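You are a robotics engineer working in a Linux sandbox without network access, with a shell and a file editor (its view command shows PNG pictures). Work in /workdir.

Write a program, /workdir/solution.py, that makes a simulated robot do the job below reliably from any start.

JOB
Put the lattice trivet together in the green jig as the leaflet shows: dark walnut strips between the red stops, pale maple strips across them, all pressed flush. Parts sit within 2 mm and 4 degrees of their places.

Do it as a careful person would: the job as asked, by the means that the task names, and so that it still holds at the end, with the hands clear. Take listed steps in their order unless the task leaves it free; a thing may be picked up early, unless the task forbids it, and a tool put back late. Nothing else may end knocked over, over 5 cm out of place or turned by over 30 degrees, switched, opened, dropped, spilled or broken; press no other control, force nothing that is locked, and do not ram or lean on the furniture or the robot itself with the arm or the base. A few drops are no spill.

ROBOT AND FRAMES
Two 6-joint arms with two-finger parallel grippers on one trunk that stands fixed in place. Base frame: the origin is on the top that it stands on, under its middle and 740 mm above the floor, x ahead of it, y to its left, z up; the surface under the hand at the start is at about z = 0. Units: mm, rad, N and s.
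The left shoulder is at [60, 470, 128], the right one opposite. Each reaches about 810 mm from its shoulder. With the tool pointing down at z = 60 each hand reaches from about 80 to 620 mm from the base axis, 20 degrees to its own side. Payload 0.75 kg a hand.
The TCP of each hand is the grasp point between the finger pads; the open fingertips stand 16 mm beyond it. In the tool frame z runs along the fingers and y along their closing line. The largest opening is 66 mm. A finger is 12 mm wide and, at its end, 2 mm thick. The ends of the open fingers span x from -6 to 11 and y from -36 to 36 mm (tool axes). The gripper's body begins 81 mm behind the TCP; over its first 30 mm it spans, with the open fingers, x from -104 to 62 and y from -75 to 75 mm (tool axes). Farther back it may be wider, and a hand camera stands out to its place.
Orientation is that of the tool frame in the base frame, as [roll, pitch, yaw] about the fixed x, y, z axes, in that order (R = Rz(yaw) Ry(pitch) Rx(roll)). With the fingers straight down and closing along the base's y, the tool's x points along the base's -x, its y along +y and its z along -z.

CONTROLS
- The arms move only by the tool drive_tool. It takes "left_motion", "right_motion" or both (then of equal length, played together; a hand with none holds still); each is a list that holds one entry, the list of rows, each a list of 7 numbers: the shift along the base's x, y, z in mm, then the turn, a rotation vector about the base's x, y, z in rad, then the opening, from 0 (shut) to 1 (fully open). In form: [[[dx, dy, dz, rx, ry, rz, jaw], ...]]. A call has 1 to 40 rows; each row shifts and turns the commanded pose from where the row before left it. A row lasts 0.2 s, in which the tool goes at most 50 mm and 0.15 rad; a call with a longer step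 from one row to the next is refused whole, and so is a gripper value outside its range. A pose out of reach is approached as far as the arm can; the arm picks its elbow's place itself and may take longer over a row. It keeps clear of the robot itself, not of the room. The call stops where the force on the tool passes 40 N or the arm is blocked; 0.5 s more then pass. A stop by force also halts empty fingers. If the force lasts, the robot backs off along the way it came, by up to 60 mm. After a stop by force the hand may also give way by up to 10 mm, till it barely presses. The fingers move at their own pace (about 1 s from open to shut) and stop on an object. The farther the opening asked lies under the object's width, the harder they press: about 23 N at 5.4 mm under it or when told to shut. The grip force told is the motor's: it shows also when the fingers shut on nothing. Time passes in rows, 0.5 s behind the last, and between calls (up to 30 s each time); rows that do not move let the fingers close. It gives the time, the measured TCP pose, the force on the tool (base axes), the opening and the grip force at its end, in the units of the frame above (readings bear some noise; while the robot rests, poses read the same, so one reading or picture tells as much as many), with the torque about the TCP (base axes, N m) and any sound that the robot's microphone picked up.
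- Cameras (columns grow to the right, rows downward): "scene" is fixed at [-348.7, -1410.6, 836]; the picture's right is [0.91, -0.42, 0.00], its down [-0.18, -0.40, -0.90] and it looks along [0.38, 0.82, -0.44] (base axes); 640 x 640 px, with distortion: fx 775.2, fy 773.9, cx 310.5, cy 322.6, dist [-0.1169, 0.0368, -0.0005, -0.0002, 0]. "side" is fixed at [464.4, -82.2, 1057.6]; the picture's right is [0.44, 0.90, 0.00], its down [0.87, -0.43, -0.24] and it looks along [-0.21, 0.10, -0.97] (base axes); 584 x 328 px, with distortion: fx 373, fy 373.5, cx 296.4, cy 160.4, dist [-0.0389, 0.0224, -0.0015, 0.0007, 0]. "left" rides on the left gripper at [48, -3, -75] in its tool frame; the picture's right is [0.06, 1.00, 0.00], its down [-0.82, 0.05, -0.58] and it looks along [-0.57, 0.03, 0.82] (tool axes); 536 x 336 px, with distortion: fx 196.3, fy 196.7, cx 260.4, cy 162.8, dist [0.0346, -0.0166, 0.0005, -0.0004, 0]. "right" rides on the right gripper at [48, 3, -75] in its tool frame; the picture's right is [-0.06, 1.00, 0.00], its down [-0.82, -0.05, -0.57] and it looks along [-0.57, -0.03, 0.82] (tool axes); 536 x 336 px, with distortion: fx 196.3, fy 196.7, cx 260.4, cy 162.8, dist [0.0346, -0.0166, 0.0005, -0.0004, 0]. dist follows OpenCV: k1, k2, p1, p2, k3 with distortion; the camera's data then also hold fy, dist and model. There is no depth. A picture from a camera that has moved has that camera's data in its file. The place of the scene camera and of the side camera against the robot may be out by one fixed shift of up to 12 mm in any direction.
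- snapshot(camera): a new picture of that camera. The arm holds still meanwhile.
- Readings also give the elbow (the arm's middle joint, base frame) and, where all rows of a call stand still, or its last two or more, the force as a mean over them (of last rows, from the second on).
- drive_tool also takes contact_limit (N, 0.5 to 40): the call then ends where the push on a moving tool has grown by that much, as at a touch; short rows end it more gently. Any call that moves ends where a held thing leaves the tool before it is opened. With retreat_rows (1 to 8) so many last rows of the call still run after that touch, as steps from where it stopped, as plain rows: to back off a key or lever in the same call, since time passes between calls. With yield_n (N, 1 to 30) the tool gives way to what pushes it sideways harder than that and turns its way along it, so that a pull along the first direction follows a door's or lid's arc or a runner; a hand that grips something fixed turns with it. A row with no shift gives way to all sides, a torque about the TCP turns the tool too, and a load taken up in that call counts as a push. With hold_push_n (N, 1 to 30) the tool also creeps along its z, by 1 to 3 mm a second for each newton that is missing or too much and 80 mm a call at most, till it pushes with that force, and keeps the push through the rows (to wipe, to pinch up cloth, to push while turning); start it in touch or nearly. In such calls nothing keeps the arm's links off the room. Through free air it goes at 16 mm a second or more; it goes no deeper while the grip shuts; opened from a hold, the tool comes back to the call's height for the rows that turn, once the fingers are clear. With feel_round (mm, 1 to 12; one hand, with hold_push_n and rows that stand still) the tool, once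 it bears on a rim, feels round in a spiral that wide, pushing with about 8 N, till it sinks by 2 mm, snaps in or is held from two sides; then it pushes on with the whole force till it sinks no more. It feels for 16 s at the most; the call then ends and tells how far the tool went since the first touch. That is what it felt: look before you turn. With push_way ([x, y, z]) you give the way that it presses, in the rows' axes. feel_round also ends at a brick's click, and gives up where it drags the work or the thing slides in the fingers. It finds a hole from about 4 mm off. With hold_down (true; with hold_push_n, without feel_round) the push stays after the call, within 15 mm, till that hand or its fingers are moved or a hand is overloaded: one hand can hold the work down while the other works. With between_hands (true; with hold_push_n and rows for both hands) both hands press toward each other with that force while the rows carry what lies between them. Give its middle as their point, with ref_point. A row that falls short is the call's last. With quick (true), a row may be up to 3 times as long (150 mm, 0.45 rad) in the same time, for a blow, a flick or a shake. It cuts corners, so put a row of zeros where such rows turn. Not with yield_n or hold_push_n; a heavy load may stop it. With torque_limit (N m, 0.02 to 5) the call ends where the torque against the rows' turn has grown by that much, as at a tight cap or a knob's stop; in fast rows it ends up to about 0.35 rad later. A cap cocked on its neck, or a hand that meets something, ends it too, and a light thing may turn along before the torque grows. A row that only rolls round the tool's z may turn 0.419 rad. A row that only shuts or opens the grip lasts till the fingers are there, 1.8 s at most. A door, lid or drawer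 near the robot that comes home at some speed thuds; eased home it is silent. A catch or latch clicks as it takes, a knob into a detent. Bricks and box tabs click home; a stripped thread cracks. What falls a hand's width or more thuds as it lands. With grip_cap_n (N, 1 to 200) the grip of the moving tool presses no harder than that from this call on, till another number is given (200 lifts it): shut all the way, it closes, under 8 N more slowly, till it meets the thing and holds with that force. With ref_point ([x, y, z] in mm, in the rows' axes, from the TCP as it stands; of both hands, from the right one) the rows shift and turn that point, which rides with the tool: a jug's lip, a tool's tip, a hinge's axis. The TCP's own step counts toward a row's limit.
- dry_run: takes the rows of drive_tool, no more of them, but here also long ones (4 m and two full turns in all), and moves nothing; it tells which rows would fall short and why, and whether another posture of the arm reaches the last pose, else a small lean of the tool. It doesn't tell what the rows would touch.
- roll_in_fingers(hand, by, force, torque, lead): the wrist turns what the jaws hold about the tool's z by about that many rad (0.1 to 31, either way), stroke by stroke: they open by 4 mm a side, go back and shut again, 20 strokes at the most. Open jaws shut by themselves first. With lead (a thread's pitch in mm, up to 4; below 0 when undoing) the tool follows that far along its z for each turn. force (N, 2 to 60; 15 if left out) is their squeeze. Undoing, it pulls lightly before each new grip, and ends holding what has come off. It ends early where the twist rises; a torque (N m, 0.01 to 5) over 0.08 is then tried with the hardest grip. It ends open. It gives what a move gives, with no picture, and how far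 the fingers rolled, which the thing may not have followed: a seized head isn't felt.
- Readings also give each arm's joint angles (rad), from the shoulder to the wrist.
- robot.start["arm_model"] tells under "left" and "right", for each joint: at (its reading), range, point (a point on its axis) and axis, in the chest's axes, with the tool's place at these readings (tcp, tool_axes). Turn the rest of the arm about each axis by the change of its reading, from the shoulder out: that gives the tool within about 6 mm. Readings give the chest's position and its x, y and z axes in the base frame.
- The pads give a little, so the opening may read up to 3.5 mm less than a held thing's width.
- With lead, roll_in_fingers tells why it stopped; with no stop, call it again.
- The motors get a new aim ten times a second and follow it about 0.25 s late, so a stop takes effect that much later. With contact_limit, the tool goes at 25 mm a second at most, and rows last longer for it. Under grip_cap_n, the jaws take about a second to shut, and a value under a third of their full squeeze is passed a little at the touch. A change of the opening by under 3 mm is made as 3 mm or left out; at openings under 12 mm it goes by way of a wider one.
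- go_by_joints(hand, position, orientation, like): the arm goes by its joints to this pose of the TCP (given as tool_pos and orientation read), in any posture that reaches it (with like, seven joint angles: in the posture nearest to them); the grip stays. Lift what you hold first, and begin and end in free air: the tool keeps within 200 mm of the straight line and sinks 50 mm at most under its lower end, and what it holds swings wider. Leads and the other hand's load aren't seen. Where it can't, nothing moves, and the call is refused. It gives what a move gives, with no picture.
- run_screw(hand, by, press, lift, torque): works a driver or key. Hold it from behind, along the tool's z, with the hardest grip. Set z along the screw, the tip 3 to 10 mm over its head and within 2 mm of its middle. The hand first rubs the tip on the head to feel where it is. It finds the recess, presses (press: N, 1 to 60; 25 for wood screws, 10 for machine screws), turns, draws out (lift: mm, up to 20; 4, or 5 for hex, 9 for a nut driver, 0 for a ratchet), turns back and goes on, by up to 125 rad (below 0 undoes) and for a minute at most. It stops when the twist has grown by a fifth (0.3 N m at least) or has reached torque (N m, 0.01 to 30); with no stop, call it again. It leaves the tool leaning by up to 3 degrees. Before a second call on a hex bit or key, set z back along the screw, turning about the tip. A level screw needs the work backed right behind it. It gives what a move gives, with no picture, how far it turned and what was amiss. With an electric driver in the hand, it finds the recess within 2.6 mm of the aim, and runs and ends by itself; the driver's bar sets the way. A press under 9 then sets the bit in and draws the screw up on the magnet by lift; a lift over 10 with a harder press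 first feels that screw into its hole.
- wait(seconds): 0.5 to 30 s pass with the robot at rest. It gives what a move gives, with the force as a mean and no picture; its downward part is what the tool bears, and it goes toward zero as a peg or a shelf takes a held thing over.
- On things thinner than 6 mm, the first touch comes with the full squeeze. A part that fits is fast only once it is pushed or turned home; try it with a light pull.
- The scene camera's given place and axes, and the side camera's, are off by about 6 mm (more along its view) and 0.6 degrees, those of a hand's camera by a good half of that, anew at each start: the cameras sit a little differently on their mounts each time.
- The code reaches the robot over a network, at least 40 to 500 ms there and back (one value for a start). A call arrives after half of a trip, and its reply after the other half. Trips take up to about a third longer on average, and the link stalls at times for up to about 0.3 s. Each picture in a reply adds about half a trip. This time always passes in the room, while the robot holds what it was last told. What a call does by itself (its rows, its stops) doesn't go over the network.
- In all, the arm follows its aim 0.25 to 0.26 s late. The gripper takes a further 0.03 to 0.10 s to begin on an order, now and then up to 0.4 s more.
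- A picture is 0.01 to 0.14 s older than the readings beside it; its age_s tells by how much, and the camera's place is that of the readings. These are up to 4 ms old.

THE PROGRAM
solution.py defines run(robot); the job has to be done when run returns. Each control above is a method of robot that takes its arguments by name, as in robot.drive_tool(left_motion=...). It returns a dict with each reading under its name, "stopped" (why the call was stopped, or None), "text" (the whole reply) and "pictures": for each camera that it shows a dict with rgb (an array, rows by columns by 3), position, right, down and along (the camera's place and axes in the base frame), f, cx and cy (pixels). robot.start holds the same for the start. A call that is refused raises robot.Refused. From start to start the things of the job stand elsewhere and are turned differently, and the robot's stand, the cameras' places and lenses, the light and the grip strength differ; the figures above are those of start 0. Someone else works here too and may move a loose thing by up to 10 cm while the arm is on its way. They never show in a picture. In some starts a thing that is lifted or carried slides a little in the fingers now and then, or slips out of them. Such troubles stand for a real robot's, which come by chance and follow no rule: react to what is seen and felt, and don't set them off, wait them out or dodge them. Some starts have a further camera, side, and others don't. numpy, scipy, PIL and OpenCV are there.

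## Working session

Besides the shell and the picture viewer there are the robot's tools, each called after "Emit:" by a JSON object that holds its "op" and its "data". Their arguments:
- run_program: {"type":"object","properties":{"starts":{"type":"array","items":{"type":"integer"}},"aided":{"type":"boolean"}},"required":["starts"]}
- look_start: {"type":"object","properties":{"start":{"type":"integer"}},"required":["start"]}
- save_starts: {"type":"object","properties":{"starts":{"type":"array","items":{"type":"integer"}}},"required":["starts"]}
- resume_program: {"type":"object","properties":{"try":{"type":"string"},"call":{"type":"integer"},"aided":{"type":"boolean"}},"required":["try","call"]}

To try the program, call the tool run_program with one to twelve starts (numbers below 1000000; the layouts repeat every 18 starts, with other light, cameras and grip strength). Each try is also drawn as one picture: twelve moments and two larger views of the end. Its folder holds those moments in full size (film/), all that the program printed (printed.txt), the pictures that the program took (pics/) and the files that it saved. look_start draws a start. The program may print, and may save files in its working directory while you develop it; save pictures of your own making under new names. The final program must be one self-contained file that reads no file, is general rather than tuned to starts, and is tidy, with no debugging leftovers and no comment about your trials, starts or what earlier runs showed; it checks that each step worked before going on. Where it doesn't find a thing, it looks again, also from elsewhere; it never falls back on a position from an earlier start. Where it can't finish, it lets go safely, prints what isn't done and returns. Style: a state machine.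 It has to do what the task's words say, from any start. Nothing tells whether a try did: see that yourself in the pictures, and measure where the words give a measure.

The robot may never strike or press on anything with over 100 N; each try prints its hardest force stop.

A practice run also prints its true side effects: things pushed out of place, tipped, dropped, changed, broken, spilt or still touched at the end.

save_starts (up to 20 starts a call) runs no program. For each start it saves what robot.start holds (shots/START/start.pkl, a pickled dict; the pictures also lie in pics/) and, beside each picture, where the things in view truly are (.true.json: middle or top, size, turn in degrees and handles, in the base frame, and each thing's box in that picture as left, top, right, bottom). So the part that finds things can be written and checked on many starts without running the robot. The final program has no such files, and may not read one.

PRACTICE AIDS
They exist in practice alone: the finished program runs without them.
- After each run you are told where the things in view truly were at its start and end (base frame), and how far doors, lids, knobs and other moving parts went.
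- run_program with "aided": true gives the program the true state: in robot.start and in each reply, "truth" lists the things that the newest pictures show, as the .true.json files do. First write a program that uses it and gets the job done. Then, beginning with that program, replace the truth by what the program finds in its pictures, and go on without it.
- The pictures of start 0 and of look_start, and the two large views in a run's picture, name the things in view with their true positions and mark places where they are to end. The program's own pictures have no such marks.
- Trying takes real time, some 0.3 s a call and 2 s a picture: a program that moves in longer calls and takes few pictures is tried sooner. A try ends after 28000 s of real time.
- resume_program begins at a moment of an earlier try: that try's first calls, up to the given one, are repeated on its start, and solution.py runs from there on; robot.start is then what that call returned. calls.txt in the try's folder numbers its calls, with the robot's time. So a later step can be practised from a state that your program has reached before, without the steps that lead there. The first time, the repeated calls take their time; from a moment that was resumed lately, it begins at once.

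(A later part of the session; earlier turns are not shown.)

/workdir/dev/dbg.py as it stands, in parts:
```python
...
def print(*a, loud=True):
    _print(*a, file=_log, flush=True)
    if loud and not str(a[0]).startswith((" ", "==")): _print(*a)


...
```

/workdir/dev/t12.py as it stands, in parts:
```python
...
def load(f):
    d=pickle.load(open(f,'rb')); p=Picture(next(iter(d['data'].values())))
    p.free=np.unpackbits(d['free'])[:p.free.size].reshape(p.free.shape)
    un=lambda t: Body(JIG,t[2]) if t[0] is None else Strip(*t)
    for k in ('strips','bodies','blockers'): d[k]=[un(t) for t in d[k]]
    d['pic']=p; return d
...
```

View /workdir/runs/021_start39/film.png

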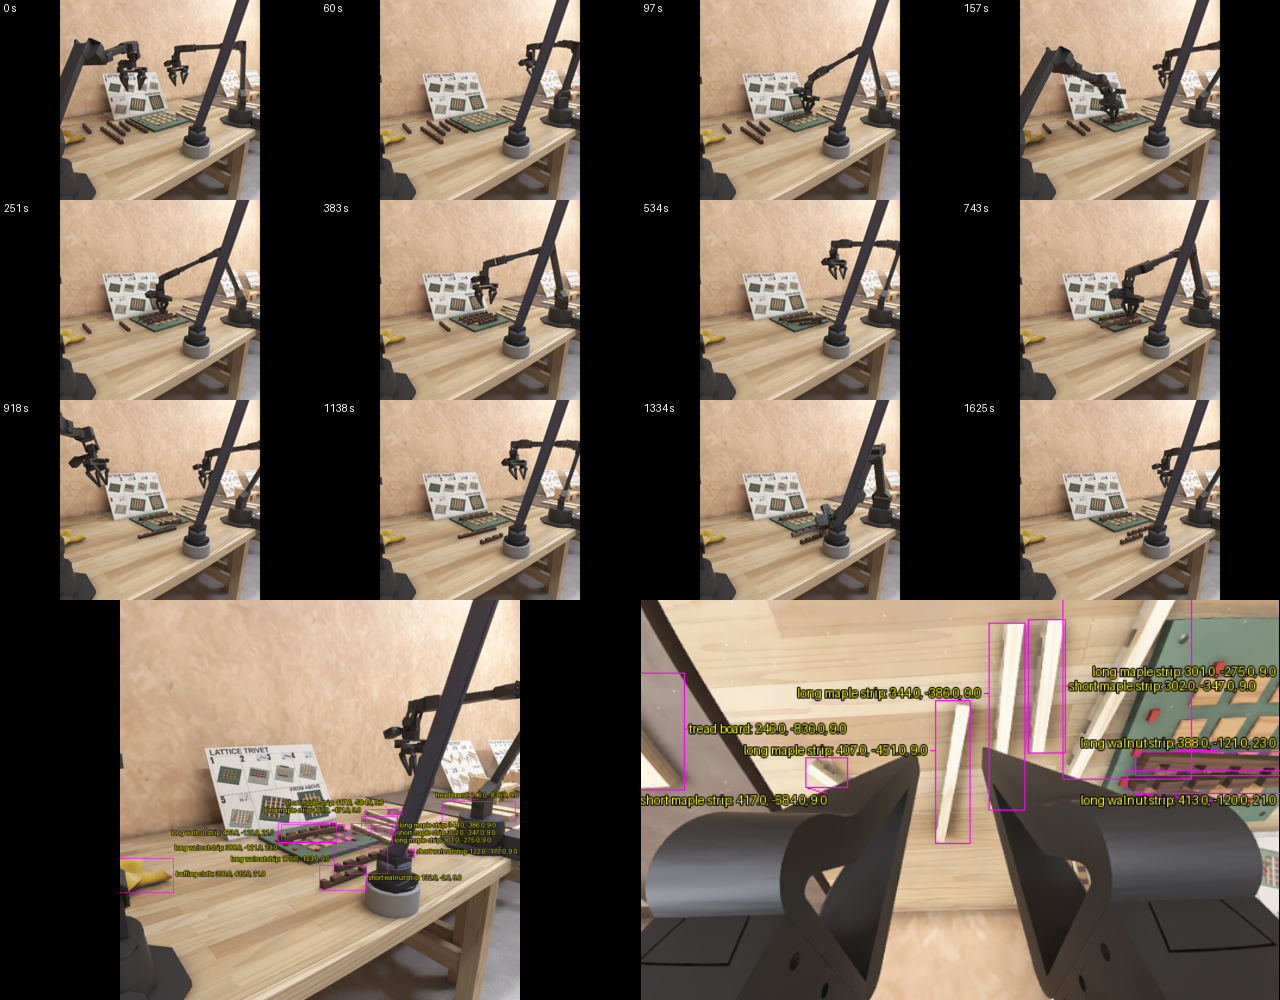

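```bash
cd /workdir; grep -v "look \|calib\|hover\|over " runs/021_start39/log.txt | cut -c1-190 | awk 'NR>162' | head -130
```

```text
       grip walnut 124.0 [134.1  -4.7   8.2] 89.3 sup 1.0 126 roll 0 like 0.84 [1, 1] truth 124.0 [135.0, 0.0, 9.0] -90.0 tilt 0 [0.0, 18.0]
   grip [134.1  -4.7   8.2] [ -0.6  -0.3 -23.1  -0.6   0.3   0. ]
   width 12.9 [ 0.7 -0.8  1.4  0.2 -0.1 -0.4]
== CARRY t=428.1 pic=52
== SEAT t=435.2 pic=52
       held walnut 124.0 [ 453.7 -123.9   41.5] 90.1 sup 0.6 99 roll 0 like 0.0 [1, 1] truth 124.0 [456.0, -118.0, 31.0] -90.0 tilt 9 [12.0, 49.0]
   inhand [ 0.9  1.  -2.1 -0.   1.5 -0.5]
       held walnut 124.0 [ 453.8 -123.9   41.7] 90.1 sup 0.61 99 roll 0 like 0.0 [1, 1] truth 124.0 [456.0, -118.0, 31.0] -90.0 tilt 9 [12.0, 49.0]
   inhand [ 0.9  1.  -2.3  0.1  1.6 -0.5]
   move right 7.6 None [ 454.7 -123.    39.4] 89.6 [ 129.2 -184.6    9. ] 89.8 [-18.    0.   12.1] roll 0
The strip has shifted in the fingers.
== CARRY t=436.9 pic=53
== SET_ASIDE t=443.8 pic=53
== PLAN t=452.2 pic=53
== CHECK t=452.2 pic=53
       slot3+1 walnut 208.0 [ 411.9 -125.7   20.3] 89.7 sup 0.89 104 roll 0 like 0.0 [0, 1] truth 208.0 [413.0, -120.0, 21.0] -90.0 tilt 0 [12.0, 30.0]
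   check long walnut strip in row +1 [-0.3 -0.3 -1.1 -0.3 -0.8 -0.3]
       slot3-1 walnut 208.0 [ 330.  -125.5   15.5] 89.6 sup 0.4 102 roll 0 like 0.0 [0, 0] truth 208.0 [288.0, -108.0, 34.0] -133.0 tilt 87 [14.0, 53.0]
       slot3-1 walnut 208.0 [ 328.7 -112.5   16.3] 91.1 sup 0.49 116 roll 0 like 0.0 [0, 0] truth 208.0 [288.0, -108.0, 34.0] -133.0 tilt 87 [14.0, 53.0]
   check long walnut strip in row -1 None
       slot3-2 walnut 124.0 [ 284.7 -125.1   23.8] 89.7 sup 0.1 30 roll 0 like 0.0 [0, 0] truth 208.0 [288.0, -108.0, 34.0] -133.0 tilt 87 [14.0, 53.0]
       slot3-2 walnut 124.0 [ 283.2 -138.1   22.4] 89.6 sup 0.09 43 roll 0 like 0.0 [0, 0] truth 124.0 [264.0, -117.0, 21.0] -107.0 tilt 0 [12.0, 30.0]
   check short walnut strip in row -2 None
       slot3+0 walnut 208.0 [ 369.1 -125.2   22.7] 89.7 sup 0.43 185 roll 0 like 0.0 [0, 0] truth 208.0 [387.0, -126.0, 23.0] 84.0 tilt 90 [16.0, 31.0]
       slot3+0 walnut 208.0 [ 369.2 -122.6   22. ] 89.8 sup 0.45 187 roll 0 like 0.0 [0, 0] truth 208.0 [387.0, -126.0, 23.0] 84.0 tilt 90 [16.0, 31.0]
   check long walnut strip in row +0 None
       slot3-1 walnut 208.0 [ 327.3 -125.2   21. ] 89.9 sup 0.0 14 roll 0 like 0.0 [0, 0] truth 208.0 [288.0, -108.0, 34.0] -133.0 tilt 87 [14.0, 53.0]
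       slot3-1 walnut 208.0 [ 327.4 -125.1   21. ] 89.9 sup 0.0 14 roll 0 like 0.0 [0, 0] truth 208.0 [288.0, -108.0, 34.0] -133.0 tilt 87 [14.0, 53.0]
   check long walnut strip in row -1 None
       slot3-2 walnut 124.0 [ 285.3 -125.1   21. ] 89.8 sup 0.0 0 roll 0 like 0.0 [0, 0] truth 208.0 [288.0, -108.0, 34.0] -133.0 tilt 87 [14.0, 53.0]
       slot3-2 walnut 124.0 [ 285.3 -125.1   21. ] 89.8 sup 0.0 0 roll 0 like 0.0 [0, 0] truth 208.0 [288.0, -108.0, 34.0] -133.0 tilt 87 [14.0, 53.0]
   check short walnut strip in row -2 None
       slot3+0 walnut 208.0 [ 368.7 -125.2   22.9] 89.9 sup 0.25 123 roll 0 like 0.0 [0, 0] truth 208.0 [387.0, -126.0, 23.0] 84.0 tilt 90 [16.0, 31.0]
       slot3+0 walnut 208.0 [ 369.3 -131.1   18.6] 85.1 sup 0.46 189 roll 0 like 0.0 [0, 0] truth 208.0 [387.0, -126.0, 23.0] 84.0 tilt 90 [16.0, 31.0]
   check long walnut strip in row +0 None
       slot3-1 walnut 208.0 [ 328.9 -125.4   25.3] 90.7 sup 0.25 146 roll 0 like 0.0 [1, 0] truth 208.0 [288.0, -108.0, 34.0] -133.0 tilt 87 [14.0, 53.0]
       slot3-1 walnut 208.0 [ 330.7 -125.6   21.7] 90.1 sup 0.35 113 roll 0 like 0.0 [1, 0] truth 208.0 [288.0, -108.0, 34.0] -133.0 tilt 87 [14.0, 53.0]
   check long walnut strip in row -1 None
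       slot3-2 walnut 124.0 [ 285.  -125.1   19.7] 89.9 sup 0.3 23 roll 0 like 0.0 [0, 0] truth 208.0 [288.0, -108.0, 34.0] -133.0 tilt 87 [14.0, 53.0]
       slot3-2 walnut 124.0 [ 285.5 -124.1   19.1] 90.2 sup 0.37 23 roll 0 like 0.0 [0, 0] truth 208.0 [288.0, -108.0, 34.0] -133.0 tilt 87 [14.0, 53.0]
   check short walnut strip in row -2 None
       slot3+0 walnut 208.0 [ 369.1 -125.2   21.6] 89.7 sup 0.49 187 roll 0 like 0.0 [1, 0] truth 208.0 [387.0, -126.0, 23.0] 84.0 tilt 90 [16.0, 31.0]
       slot3+0 walnut 208.0 [ 369.  -128.9   21.5] 89.6 sup 0.49 194 roll 0 like 0.0 [1, 0] truth 208.0 [387.0, -126.0, 23.0] 84.0 tilt 90 [16.0, 31.0]
   check long walnut strip in row +0 None
       slot3-1 walnut 208.0 [ 329.3 -125.2   14.7] 90.1 sup 0.39 101 roll 0 like 0.0 [0, 0] truth 208.0 [288.0, -108.0, 34.0] -133.0 tilt 87 [14.0, 53.0]
       slot3-1 walnut 208.0 [ 330.7 -123.8   13.3] 89.2 sup 0.44 92 roll 0 like 0.0 [0, 0] truth 208.0 [288.0, -108.0, 34.0] -133.0 tilt 87 [14.0, 53.0]
   check long walnut strip in row -1 None
       slot3-2 walnut 124.0 [ 285.  -125.2   21.5] 89.6 sup 0.32 72 roll 0 like 0.0 [0, 1] truth 208.0 [288.0, -108.0, 34.0] -133.0 tilt 87 [14.0, 53.0]
       slot3-2 walnut 124.0 [ 285.8 -126.    22.6] 88.0 sup 0.37 75 roll 0 like 0.0 [0, 0] truth 208.0 [288.0, -108.0, 34.0] -133.0 tilt 87 [14.0, 53.0]
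   check short walnut strip in row -2 None
       slot3+0 walnut 208.0 [ 369.3 -125.2   19.3] 89.9 sup 0.41 106 roll 0 like 0.0 [0, 0] truth 208.0 [387.0, -126.0, 23.0] 84.0 tilt 90 [16.0, 31.0]
       slot3+0 walnut 208.0 [ 370.5 -129.2   24.9] 90.2 sup 0.4 135 roll 0 like 0.0 [1, 0] truth 208.0 [387.0, -126.0, 23.0] 84.0 tilt 90 [16.0, 31.0]
   check long walnut strip in row +0 None
The long walnut strip in row +0 is not in its place.
== SURVEY t=482.0 pic=57
       slot3+0 walnut 208.0 [ 369.5 -125.3   21. ] 89.8 sup 0.48 116 roll 0 like 0.0 [0, 0] truth 208.0 [387.0, -126.0, 23.0] 84.0 tilt 90 [16.0, 31.0]
       slot3+0 walnut 208.0 [ 369.4 -126.1   20.4] 89.7 sup 0.51 116 roll 0 like 0.0 [0, 0] truth 208.0 [387.0, -126.0, 23.0] 84.0 tilt 90 [16.0, 31.0]
       slot3+0 walnut 208.0 [ 368.6 -125.3   20.9] 89.6 sup 0.51 186 roll 0 like 0.0 [0, 0] truth 208.0 [387.0, -126.0, 23.0] 84.0 tilt 90 [16.0, 31.0]
       slot3+0 walnut 208.0 [ 368.7 -119.7   20.7] 89.6 sup 0.52 198 roll 0 like 0.0 [0, 1] truth 208.0 [387.0, -126.0, 23.0] 84.0 tilt 90 [16.0, 31.0]
       slot3+0 walnut 208.0 [ 368.1 -125.3   20.4] 89.7 sup 0.5 190 roll 0 like 0.0 [0, 0] truth 208.0 [387.0, -126.0, 23.0] 84.0 tilt 90 [16.0, 31.0]
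       slot3+0 walnut 208.0 [ 369.3 -127.7   16.4] 84.7 sup 0.2 129 roll 0 like 0.0 [0, 0] truth 208.0 [387.0, -126.0, 23.0] 84.0 tilt 90 [16.0, 31.0]
       slot3+0 walnut 208.0 [ 368.8 -125.3   21. ] 89.7 sup 0.53 192 roll 0 like 0.0 [0, 0] truth 208.0 [387.0, -126.0, 23.0] 84.0 tilt 90 [16.0, 31.0]
       slot3+0 walnut 208.0 [ 368.6 -121.1   17.6] 89.5 sup 0.54 186 roll 0 like 0.0 [0, 0] truth 208.0 [387.0, -126.0, 23.0] 84.0 tilt 90 [16.0, 31.0]
       slot3+0 walnut 208.0 [ 369.3 -125.3   21. ] 89.8 sup 0.0 0 roll 0 like 0.0 [0, 0] truth 208.0 [387.0, -126.0, 23.0] 84.0 tilt 90 [16.0, 31.0]
       slot3+0 walnut 208.0 [ 369.3 -125.3   21. ] 89.8 sup 0.0 0 roll 0 like 0.0 [0, 0] truth 208.0 [387.0, -126.0, 23.0] 84.0 tilt 90 [16.0, 31.0]
       slot3+0 walnut 208.0 [ 369.3 -125.3   21. ] 89.8 sup 0.0 0 roll 0 like 0.0 [0, 0] truth 208.0 [387.0, -126.0, 23.0] 84.0 tilt 90 [16.0, 31.0]
       slot3+0 walnut 208.0 [ 369.3 -125.3   21. ] 89.8 sup 0.0 0 roll 0 like 0.0 [0, 0] truth 208.0 [387.0, -126.0, 23.0] 84.0 tilt 90 [16.0, 31.0]
       slot3+0 walnut 208.0 [ 368.3 -125.3   19. ] 89.8 sup 0.46 93 roll 0 like 0.0 [0, 0] truth 208.0 [387.0, -126.0, 23.0] 84.0 tilt 90 [16.0, 31.0]
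       slot3+0 walnut 208.0 [ 366.7 -126.7   20.6] 86.7 sup 0.64 132 roll 0 like 0.0 [0, 1] truth 208.0 [387.0, -126.0, 23.0] 84.0 tilt 90 [16.0, 31.0]
       slot3+0 walnut 208.0 [ 369.5 -125.2   19.7] 89.6 sup 0.49 41 roll 0 like 0.0 [0, 0] truth 208.0 [387.0, -126.0, 23.0] 84.0 tilt 90 [16.0, 31.0]
       slot3+0 walnut 208.0 [ 367.7 -121.3   17.1] 87.2 sup 0.72 43 roll 0 like 0.0 [0, 0] truth 208.0 [387.0, -126.0, 23.0] 84.0 tilt 90 [16.0, 31.0]
       slot3+0 walnut 208.0 [ 368.6 -125.3   19.9] 89.5 sup 0.45 22 roll 0 like 0.0 [0, 0] truth 208.0 [387.0, -126.0, 23.0] 84.0 tilt 90 [16.0, 31.0]
       slot3+0 walnut 208.0 [ 367.1 -126.3   20.7] 87.5 sup 0.64 31 roll 0 like 0.0 [1, 0] truth 208.0 [387.0, -126.0, 23.0] 84.0 tilt 90 [16.0, 31.0]
       slot3+0 walnut 208.0 [ 368.3 -125.3   23.1] 89.8 sup 0.54 118 roll 0 like 0.0 [1, 0] truth 208.0 [387.0, -126.0, 23.0] 84.0 tilt 90 [16.0, 31.0]
       slot3+0 walnut 208.0 [ 367.5 -128.2   22.5] 88.7 sup 0.56 116 roll 0 like 0.0 [1, 0] truth 208.0 [387.0, -126.0, 23.0] 84.0 tilt 90 [16.0, 31.0]
       spot walnut 124.0 [272.3 -84.5  35.4] 73.5 sup 0.76 84 roll -1 like 0.67 [1, 1] truth 208.0 [288.0, -108.0, 34.0] -133.0 tilt 87 [14.0, 53.0]
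       spot walnut 208.0 [301.4 -77.5  46.9] 47.6 sup 0.62 138 roll 2 like 0.55 [1, 1] truth 208.0 [288.0, -108.0, 34.0] -133.0 tilt 87 [14.0, 53.0]
== PLAN t=579.0 pic=67
   move right 7.0 None [301.4 -77.5  46.9] 47.6 [ 129.2 -184.6   11.3] 89.8 [-60.    0.   15.5] roll 2
== GRIP t=592.5 pic=67
       grip walnut 208.0 [304.8 -79.7  48. ] 47.2 sup 0.14 126 roll 2 like 0.18 [0, 0] truth 208.0 [288.0, -108.0, 34.0] -133.0 tilt 87 [14.0, 53.0]
The strip no longer lies as it did.
== SURVEY t=596.3 pic=68
       slot3+0 walnut 208.0 [ 369.3 -125.6   15.4] 88.8 sup 0.44 77 roll 0 like 0.0 [0, 0] truth 208.0 [387.0, -126.0, 23.0] 84.0 tilt 90 [16.0, 31.0]
       slot3+0 walnut 208.0 [ 368.7 -126.9   16.3] 86.1 sup 0.41 86 roll 0 like 0.0 [0, 0] truth 208.0 [387.0, -126.0, 23.0] 84.0 tilt 90 [16.0, 31.0]
       slot3+0 walnut 208.0 [ 369.1 -125.3   20.1] 88.6 sup 0.57 125 roll 0 like 0.0 [0, 0] truth 208.0 [387.0, -126.0, 23.0] 84.0 tilt 90 [16.0, 31.0]
       slot3+0 walnut 208.0 [ 370.5 -125.2   12.7] 85.3 sup 0.76 101 roll 0 like 0.0 [0, 0] truth 208.0 [387.0, -126.0, 23.0] 84.0 tilt 90 [16.0, 31.0]
       slot3+0 walnut 208.0 [ 369.4 -125.5   20.3] 89.9 sup 0.25 40 roll 0 like 0.0 [0, 0] truth 208.0 [387.0, -126.0, 23.0] 84.0 tilt 90 [16.0, 31.0]
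       slot3+0 walnut 208.0 [ 370.6 -127.6   21. ] 88.2 sup 0.55 41 roll 0 like 0.0 [0, 0] truth 208.0 [387.0, -126.0, 23.0] 84.0 tilt 90 [16.0, 31.0]
       slot3+0 walnut 208.0 [ 369.7 -125.4   24.1] 89.9 sup 0.42 43 roll 0 like 0.0 [0, 0] truth 208.0 [387.0, -126.0, 23.0] 84.0 tilt 90 [16.0, 31.0]
       slot3+0 walnut 208.0 [ 365.  -125.1   23.3] 85.6 sup 0.57 51 roll 0 like 0.0 [0, 0] truth 208.0 [387.0, -126.0, 23.0] 84.0 tilt 90 [16.0, 31.0]
       spot walnut 124.0 [ 135.4 -181.1   10.6] 87.3 sup 0.81 122 roll 0 like 0.33 [1, 1] truth 124.0 [133.0, -179.0, 9.0] -90.0 tilt 0 [0.0, 18.0]
       slot3+0 walnut 208.0 [ 368.3 -125.4   22.4] 89.6 sup 0.55 112 roll 0 like 0.0 [1, 0] truth 208.0 [387.0, -126.0, 23.0] 84.0 tilt 90 [16.0, 31.0]
       slot3+0 walnut 208.0 [ 367.8 -126.9   22.4] 88.4 sup 0.58 112 roll 0 like 0.0 [1, 0] truth 208.0 [387.0, -126.0, 23.0] 84.0 tilt 90 [16.0, 31.0]
       slot3+0 walnut 208.0 [ 369.6 -125.3   20.7] 89.9 sup 0.55 46 roll 0 like 0.0 [0, 0] truth 208.0 [387.0, -126.0, 23.0] 84.0 tilt 90 [16.0, 31.0]
       slot3+0 walnut 208.0 [ 366.2 -122.4   17.7] 86.4 sup 0.73 49 roll 0 like 0.0 [0, 0] truth 208.0 [387.0, -126.0, 23.0] 84.0 tilt 90 [16.0, 31.0]
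       slot3+0 walnut 208.0 [ 367.7 -125.3   19.2] 89.2 sup 0.81 26 roll 0 like 0.0 [0, 0] truth 208.0 [387.0, -126.0, 23.0] 84.0 tilt 90 [16.0, 31.0]
       slot3+0 walnut 208.0 [ 366.8 -126.    20.5] 88.5 sup 0.65 32 roll 0 like 0.0 [0, 0] truth 208.0 [387.0, -126.0, 23.0] 84.0 tilt 90 [16.0, 31.0]
       slot3+0 walnut 208.0 [ 369.3 -125.3   21. ] 89.8 sup 0.0 0 roll 0 like 0.0 [0, 0] truth 208.0 [387.0, -126.0, 23.0] 84.0 tilt 90 [16.0, 31.0]
       slot3+0 walnut 208.0 [ 369.3 -125.3   21. ] 89.8 sup 0.0 0 roll 0 like 0.0 [0, 0] truth 208.0 [387.0, -126.0, 23.0] 84.0 tilt 90 [16.0, 31.0]
       slot3+0 walnut 208.0 [ 369.3 -125.3   21. ] 89.8 sup 0.0 0 roll 0 like 0.0 [0, 0] truth 208.0 [387.0, -126.0, 23.0] 84.0 tilt 90 [16.0, 31.0]
       slot3+0 walnut 208.0 [ 369.3 -125.3   21. ] 89.8 sup 0.0 0 roll 0 like 0.0 [0, 0] truth 208.0 [387.0, -126.0, 23.0] 84.0 tilt 90 [16.0, 31.0]
       slot3+0 walnut 208.0 [ 368.  -125.3   19.6] 89.5 sup 0.54 93 roll 0 like 0.0 [0, 0] truth 208.0 [387.0, -126.0, 23.0] 84.0 tilt 90 [16.0, 31.0]
       slot3+0 walnut 208.0 [ 366.6 -125.7   19.7] 87.0 sup 0.62 109 roll 0 like 0.0 [0, 1] truth 208.0 [387.0, -126.0, 23.0] 84.0 tilt 90 [16.0, 31.0]
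       spot walnut 124.0 [ 281.4 -145.8   37.5] 58.2 sup 0.63 92 roll 1 like 0.55 [1, 1] truth 124.0 [264.0, -117.0, 21.0] -107.0 tilt 0 [12.0, 30.0]
       slot3+0 walnut 208.0 [ 368.8 -125.2   21.7] 90.2 sup 0.33 105 roll 0 like 0.0 [0, 0] truth 208.0 [387.0, -126.0, 23.0] 84.0 tilt 90 [16.0, 31.0]
       slot3+0 walnut 208.0 [ 369.6 -117.2   20.1] 84.2 sup 0.71 140 roll 0 like 0.0 [0, 1] truth 208.0 [387.0, -126.0, 23.0] 84.0 tilt 90 [16.0, 31.0]
       slot3+0 walnut 208.0 [ 368.1 -125.2   20.8] 89.8 sup 0.46 101 roll 0 like 0.0 [0, 1] truth 208.0 [387.0, -126.0, 23.0] 84.0 tilt 90 [16.0, 31.0]
       slot3+0 walnut 208.0 [ 366.4 -122.7   20.9] 87.2 sup 0.59 126 roll 0 like 0.0 [0, 0] truth 208.0 [387.0, -126.0, 23.0] 84.0 tilt 90 [16.0, 31.0]
       spot walnut 208.0 [ 291.9 -115.2   38.8] 43.0 sup 0.65 164 roll 1 like 0.95 [1, 1] truth 208.0 [288.0, -108.0, 34.0] -133.0 tilt 87 [14.0, 53.0]
       spot walnut 124.0 [ 131.8 -183.6    7.7] -90.0 sup 0.8 147 roll 1 like 0.57 [1, 1] truth 124.0 [133.0, -179.0, 9.0] -90.0 tilt 0 [0.0, 18.0]
== PLAN t=725.0 pic=81
   dry: right hand would fall short: row 20, 21, 22, 23, 24, 25, 26, 27, 28, 29, 30, 31, 32, 33, 34 (row 20: the arm would meet the robot's body; short by 19.0 mm and 0.209 rad; another post
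   dry: right hand would fall short: row 27, 28, 29, 30, 31, 32, 33, 34, 35, 36 (row 27: the arm would meet the robot's body; short by 6.0 mm and 0.0 rad; another posture of the arm reaches 
   dry: right hand would fall short: row 21, 22, 23, 24, 25, 26, 27, 28, 29, 30, 31, 32, 33 (row 21: the arm would meet the robot's body; short by 7.0 mm and 0.087 rad; another posture of th
   move right 7.0 None [ 291.9 -115.2   38.8] 43.0 [209.6  -4.9  11.3] 89.8 [-60.    0.   15.5] roll 1
== GRIP t=725.0 pic=81
       grip walnut 208.0 [ 287.4 -111.5   35.4] 47.2 sup 0.72 152 roll 1 like 0.94 [1, 1] truth 208.0 [288.0, -108.0, 34.0] -133.0 tilt 87 [14.0, 53.0]
   grip [ 287.4 -111.5   35.4] [ 11.5  15.1 -78.3  -2.6   2.5   4.1]
       grip walnut 208.0 [ 286.7 -112.1   34.7] 47.3 sup 0.72 147 roll 1 like 0.88 [1, 1] truth 208.0 [288.0, -108.0, 34.0] -133.0 tilt 87 [14.0, 53.0]
   grip [ 286.7 -112.1   34.7] [ -1.8  -1.4 -25.7  -1.1   1.3   0. ]
   width 16.7 [-0.5  1.4  0.7 -0.  -0.1 -0.1]
== CARRY t=738.4 pic=83
== SET_ASIDE t=743.2 pic=83
SET_ASIDE: stopped in row 16 (right hand): the held thing left the tool; the commanded pose is now the measured one
== RECOVER t=746.9 pic=83
   RECOVER right 0.0 [198.4 -65.2  41.9] [0.7 1.2 2.9]
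== SURVEY t=750.5 pic=83
       slot3+0 walnut 208.0 [ 369.6 -125.5   18.6] 89.8 sup 0.43 65 roll 0 like 0.0 [0, 0] truth 208.0 [387.0, -126.0, 23.0] 84.0 tilt 90 [16.0, 31.0]
       slot3+0 walnut 208.0 [ 365.9 -129.4   24.9] 90.5 sup 0.49 113 roll 0 like 0.0 [0, 0] truth 208.0 [387.0, -126.0, 23.0] 84.0 tilt 90 [16.0, 31.0]
```

```bash
cd /workdir; cat > dev/tr.py <<'EOF'
import sys,pickle,glob
run=glob.glob(f'/workdir/runs/{sys.argv[1]}*')[0]
for n in sys.argv[2].split(','):
    fs=sorted(glob.glob(f'{run}/d{int(n):03d}*.pkl'))
    if not fs: print(n,'-'); continue
    d=pickle.load(open(fs[0],'rb')); print(n,'tool',d['tool'][:3,3].round(1))
    for t in d['truth']:
        if 'strip' in t['name'] and (len(sys.argv)<4 or sys.argv[3] in t['name']): print('   ',t['name'],t['centre'],t['yaw'],t['tilt'],t['foot_top_z'])
EOF
python dev/tr.py 021_start39 50,52,53,54 walnut; grep -n "pic=52" -A14 runs/021_start39/log.txt | cut -c1-220; sed -n '/^ *29[0-9]/p;/^ *30[0-9]/p' runs/021_start39/calls.txt | head -5; grep -n "4[23][0-9]\.[0-9]" runs/021_start39/calls.txt | head -20
```

```text
50 tool [373.7  87.4  43.4]
    long walnut strip [371.0, -120.0, 21.0] 90.0 0 [12.0, 30.0]
    long walnut strip [413.0, -120.0, 21.0] -90.0 0 [12.0, 30.0]
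    long walnut strip [329.0, -120.0, 21.0] -90.0 0 [12.0, 30.0]
    short walnut strip [393.0, 89.0, 9.0] -6.0 0 [0.0, 18.0]
    short walnut strip [287.0, -120.0, 21.0] -90.0 0 [12.0, 30.0]
52 tool [134.5 -22.4  44.8]
    long walnut strip [371.0, -120.0, 21.0] 90.0 0 [12.0, 30.0]
    long walnut strip [413.0, -120.0, 21.0] -90.0 0 [12.0, 30.0]
    long walnut strip [329.0, -120.0, 21.0] -90.0 0 [12.0, 30.0]
    short walnut strip [135.0, 0.0, 9.0] -90.0 0 [0.0, 18.0]
    short walnut strip [287.0, -120.0, 21.0] -90.0 0 [12.0, 30.0]
53 tool [ 454.6 -141.    51.5]
    long walnut strip [387.0, -126.0, 23.0] 84.0 90 [16.0, 31.0]
    long walnut strip [413.0, -120.0, 21.0] -90.0 0 [12.0, 30.0]
    long walnut strip [288.0, -108.0, 34.0] -133.0 87 [14.0, 53.0]
    short walnut strip [456.0, -118.0, 31.0] -90.0 9 [12.0, 49.0]
    short walnut strip [264.0, -117.0, 21.0] -107.0 0 [12.0, 30.0]
54 tool [ 369.  -169.2   90.3]
    long walnut strip [387.0, -126.0, 23.0] 84.0 90 [16.0, 31.0]
    long walnut strip [413.0, -120.0, 21.0] -90.0 0 [12.0, 30.0]
    long walnut strip [288.0, -108.0, 34.0] -133.0 87 [14.0, 53.0]
    short walnut strip [133.0, -179.0, 9.0] -90.0 0 [0.0, 18.0]
    short walnut strip [264.0, -117.0, 21.0] -107.0 0 [12.0, 30.0]
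241:== CARRY t=428.1 pic=52
242:== SEAT t=435.2 pic=52
243-      look 53 right [(134, 0.89), (41, 0.1), (29, 0.1), (36, 0.87)] err [-0.3 -0.2  1.1  0.1 -0.1 -0.2]
244-       held walnut 124.0 [ 453.7 -123.9   41.5] 90.1 sup 0.6 99 roll 0 like 0.0 [1, 1] truth 124.0 [456.0, -118.0, 31.0] -90.0 tilt 9 [12.0, 49.0]
245-   inhand [ 0.9  1.  -2.1 -0.   1.5 -0.5]
246-       held walnut 124.0 [ 453.8 -123.9   41.7] 90.1 sup 0.61 99 roll 0 like 0.0 [1, 1] truth 124.0 [456.0, -118.0, 31.0] -90.0 tilt 9 [12.0, 49.0]
247-   inhand [ 0.9  1.  -2.3  0.1  1.6 -0.5]
248-   move right 7.6 None [ 454.7 -123.    39.4] 89.6 [ 129.2 -184.6    9. ] 89.8 [-18.    0.   12.1] roll 0
249-The strip has shifted in the fingers.
250-== CARRY t=436.9 pic=53
251-== SET_ASIDE t=443.8 pic=53
252-== PLAN t=452.2 pic=53
253-== CHECK t=452.2 pic=53
254-      look 54 right [(462, 0.79), (190, 0.39), (101, 0.12), (104, 0.83), (24, 0.0)] err [ 0.5  0.1  0.3 -0.2  0.4  0.1]
255-       slot3+1 walnut 208.0 [ 411.9 -125.7   20.3] 89.7 sup 0.89 104 roll 0 like 0.0 [0, 1] truth 208.0 [413.0, -120.0, 21.0] -90.0 tilt 0 [12.0, 30.0]
256-   check long walnut strip in row +1 [-0.3 -0.3 -1.1 -0.3 -0.8 -0.3]
290 449.4 s drive_tool
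291 450.5 s drive_tool
292 452.2 s drive_tool
293 452.5 s dry_run
294 456.0 s drive_tool
274:274 422.3 s drive_tool
275:275 422.6 s snapshot
276:276 424.6 s drive_tool
277:277 424.8 s snapshot
278:278 426.8 s drive_tool
279:279 428.1 s drive_tool
280:280 430.5 s drive_tool
281:281 435.2 s drive_tool
282:282 436.9 s drive_tool
283:283 437.1 s snapshot
284:284 437.8 s dry_run
285:285 439.3 s drive_tool
675:675 1420.8 s go_by_joints
676:676 1421.0 s dry_run
677:677 1422.3 s drive_tool
678:678 1422.5 s snapshot
679:679 1426.0 s dry_run
680:680 1428.7 s drive_tool
681:681 1428.8 s snapshot
682:682 1429.5 s dry_run
```

```bash
cd /workdir; python dev/zoom.py 021_start39 52,53,54 2>&1 | tail -3; cat dev/zoom.py
```

```text
__name__='x'; exec(open('/workdir/dev/t12.py').read())
def zoom(f,size=(150,110),k=3,dots=False):
    d=load(f); s=d['strips'][0] if d['strips'] else None
    data=next(iter(d['data'].values())); im=data['rgb'][:,:,::-1].copy()
    c=d['pic'].project(d['camera'],s.line()); c=c[d['pic'].is_free(c)].mean(0) if s is not None else (268,168)
    im=draw(d['pic'],d['camera'],d['strips'],k,d['bodies'])[::-1,::-1] if dots else cv2.resize(im,None,fx=k,fy=k,interpolation=cv2.INTER_CUBIC)
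    im=cv2.getRectSubPix(np.ascontiguousarray(im),(size[0]*k,size[1]*k),(float(c[0]*k),float(c[1]*k)))[::-1,::-1].copy()
    cv2.putText(im,f[-12:-4],(5,20),0,0.7,(0,255,255),2); return im
if sys.argv[1:]:
    fs=[glob.glob(f'/workdir/runs/{sys.argv[1]}/d{int(n):03d}*.pkl')[0] for n in sys.argv[2].split(',')]
    sheet([zoom(f,(170,170),2,len(sys.argv)>3) for f in fs],min(4,len(fs)),'/workdir/tmp/a.png')
```

```bash
cd /workdir; grep -n "shifted in" -B12 -A3 runs/021_start21/log.txt | grep -v "look "| cut -c1-200; echo; grep -n "left the fingers" -B6 -A24 runs/021_start23/log.txt | grep -v "look " | cut -c1-200; echo; for r in runs/01[0-9]* runs/02*; do grep -h "inhand" $r/log.txt 2>/dev/null | tr -d '[]' | awk -v r=$r '{m=0; for(i=2;i<=4;i++){a=$i<0?-$i:$i; if(a>m)m=a}; if(m>3.5) print r,$0}'; done | head -50
```

```text
399-       grip maple 124.0 [ 301.3 -350.8    7.6] 2.0 sup 1.0 108 roll 0 like 0.9 [1, 1] truth 124.0 [302.0, -347.0, 9.0] 2.0 tilt 0 [0.0, 18.0]
400-   grip [ 301.3 -350.8    7.6] [ 17.9  -4.4 -81.7  -1.    0.9  -0.3]
402-       grip maple 124.0 [ 300.2 -352.     7.4] 2.2 sup 1.0 108 roll 0 like 0.91 [1, 1] truth 124.0 [302.0, -347.0, 9.0] 2.0 tilt 0 [0.0, 18.0]
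403-   grip [ 300.2 -352.     7.4] [ -0.1   0.8 -21.5   0.1  -0.2  -0.2]
404-   width 13.4 [ 1.7 -2.3  1.2  0.2 -0.1 -0.1]
405-== CARRY t=580.7 pic=81
406-== SEAT t=585.5 pic=81
408-       held maple 124.0 [ 378.8 -207.4   54.8] -0.0 sup 0.93 95 roll 0 like 0.0 [1, 1] truth 124.0 [380.0, -204.0, 51.0] 0.0 tilt 3 [39.0, 62.0]
409-   inhand [-0.9  0.1 -4.2 -0.2 -0.6  0.1]
410-   move right 7.0 None [ 378.8 -207.4   54.8] -0.0 [ 130.  -184.2    9. ] 90.1 [-18.8  -0.1   8.3] roll 0
411:The strip has shifted in the fingers.
412-== CARRY t=586.6 pic=82
413-== SET_ASIDE t=593.9 pic=82
414-== PLAN t=601.7 pic=82

210-   grip [ 376.1 -132.9    7.9] [ 34.6   4.5 -67.4   1.5  -0.4  -0.2]
212-       grip maple 208.0 [ 375.9 -132.8    7.3] -0.4 sup 1.0 176 roll 0 like 0.91 [1, 1] truth 208.0 [367.0, -134.0, 9.0] 0.0 tilt 0 [0.0, 18.0]
213-   grip [ 375.9 -132.8    7.3] [  3.2   1.3 -24.1  -0.5   0.1  -0.1]
214-   width 13.2 [-0.5  0.1 -0.6 -0.4  0.2 -0.2]
215-== CARRY t=301.1 pic=47
216:The strip has left the fingers.
217-== RECOVER t=305.4 pic=47
218-   RECOVER right 19.8 [330.8 -26.7  77. ] [ -5.2 -17.9  -0.4]
219-== SURVEY t=307.6 pic=47
221-       slot4+0 maple 208.0 [379.6  29.5  23.4] -0.6 sup 0.39 54 roll 0 like 0.0 [0, 1] truth 208.0 [369.0, -58.0, 39.0] -32.0 tilt 0 [30.0, 48.0]
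222-       slot4+0 maple 208.0 [385.   24.4  20.4] -2.4 sup 0.5 73 roll 0 like 0.0 [0, 1] truth 208.0 [369.0, -58.0, 39.0] -32.0 tilt 0 [30.0, 48.0]
223-       slot4-1 maple 208.0 [379.7 -13.6  21.8] -0.0 sup 0.61 99 roll 0 like 0.0 [0, 1] truth 208.0 [369.0, -58.0, 39.0] -32.0 tilt 0 [30.0, 48.0]
224-       slot4-1 maple 208.0 [386.3 -13.2  18.2] -0.7 sup 0.53 106 roll 0 like 0.0 [0, 1] truth 208.0 [369.0, -58.0, 39.0] -32.0 tilt 0 [30.0, 48.0]
225-       slot4+1 maple 208.0 [379.5  72.8  21.7] -0.0 sup 0.11 19 roll 0 like 0.0 [0, 0] truth 208.0 [369.0, -58.0, 39.0] -32.0 tilt 0 [30.0, 48.0]
226-       slot4+1 maple 208.0 [379.3  65.6  16.8] -0.3 sup 0.62 37 roll 0 like 0.0 [0, 0] truth 208.0 [369.0, -58.0, 39.0] -32.0 tilt 0 [30.0, 48.0]
227-       spot maple 208.0 [377.4 -57.7  38.5] -31.9 sup 1.0 176 roll 0 like 0.95 [1, 1] truth 208.0 [369.0, -58.0, 39.0] -32.0 tilt 0 [30.0, 48.0]
228-== PLAN t=310.1 pic=48
229-   move right 2.4 long maple strip in row -1 [377.4 -57.7  38.5] -31.9 [379.5 -11.4  21. ] 0.0 [-62.9   0.   13.8] roll 0
230-== GRIP t=310.1 pic=48
232-       grip maple 208.0 [377.1 -56.7  39.2] -32.1 sup 1.0 176 roll 0 like 0.94 [1, 1] truth 208.0 [369.0, -58.0, 39.0] -32.0 tilt 0 [30.0, 48.0]
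233-   grip [377.1 -56.7  39.2] [ 37.1 -20.6 -72.7   0.3  -0.2  -1.9]
235-       grip maple 208.0 [377.6 -57.1  38.7] -32.1 sup 1.0 176 roll 0 like 0.92 [1, 1] truth 208.0 [369.0, -58.0, 39.0] -32.0 tilt 0 [30.0, 48.0]
236-   grip [377.6 -57.1  38.7] [  8.9  -3.9 -22.9   0.3   0.3  -0.5]
238-       grip maple 208.0 [377.5 -57.3  38.7] -32.1 sup 1.0 176 roll 0 like 0.92 [1, 1] truth 208.0 [369.0, -58.0, 39.0] -32.0 tilt 0 [30.0, 48.0]
239-   grip [377.5 -57.3  38.7] [  5.3  -3.5 -23.   -0.3  -0.2   0. ]
240-   width 13.2 [-1.6 -0.9 -0.7 -0.2  0.4 -0.3]

runs/014_start29    inhand  2.3  0.3 -5.1 -1.3 -2.1 -0.4
runs/014_start39    inhand  0.2  0.5 -5.9  0.1 -5.2 -0.5
runs/014_start41    inhand  3.2  0.1  5.8  0.4  0.5 -0.2
runs/015_start20    inhand -0.3 -0.1  5.6  0.1  3.6  0.1
runs/015_start20    inhand -8.8  0.3  6.4 -0.2  3.2 -0.1
runs/015_start20    inhand  0.7  1.3  9.  -0.7  5.1  0.5
runs/015_start20    inhand  0.7  0.4 10.5  1.9  4.3  0.6
runs/015_start36    inhand -3.5  0.6 -4.2 -1.  -0.8 -0.2
runs/015_start37    inhand -7.1 -0.3  6.9 -0.  -0.1  0.6
runs/015_start39    inhand -0.6 -0.1  7.  -0.4  2.1  0.2
runs/021_start20    inhand -0.1  0.   4.4 -1.4  3.8  0.1
runs/021_start21    inhand -1.  -0.1  3.6 -0.3  2.   0. 
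runs/021_start21    inhand -0.9  0.1 -4.2 -0.2 -0.6  0.1
runs/021_start23    inhand  3.5 -0.4 10.3  0.1  7.5  0.3
```

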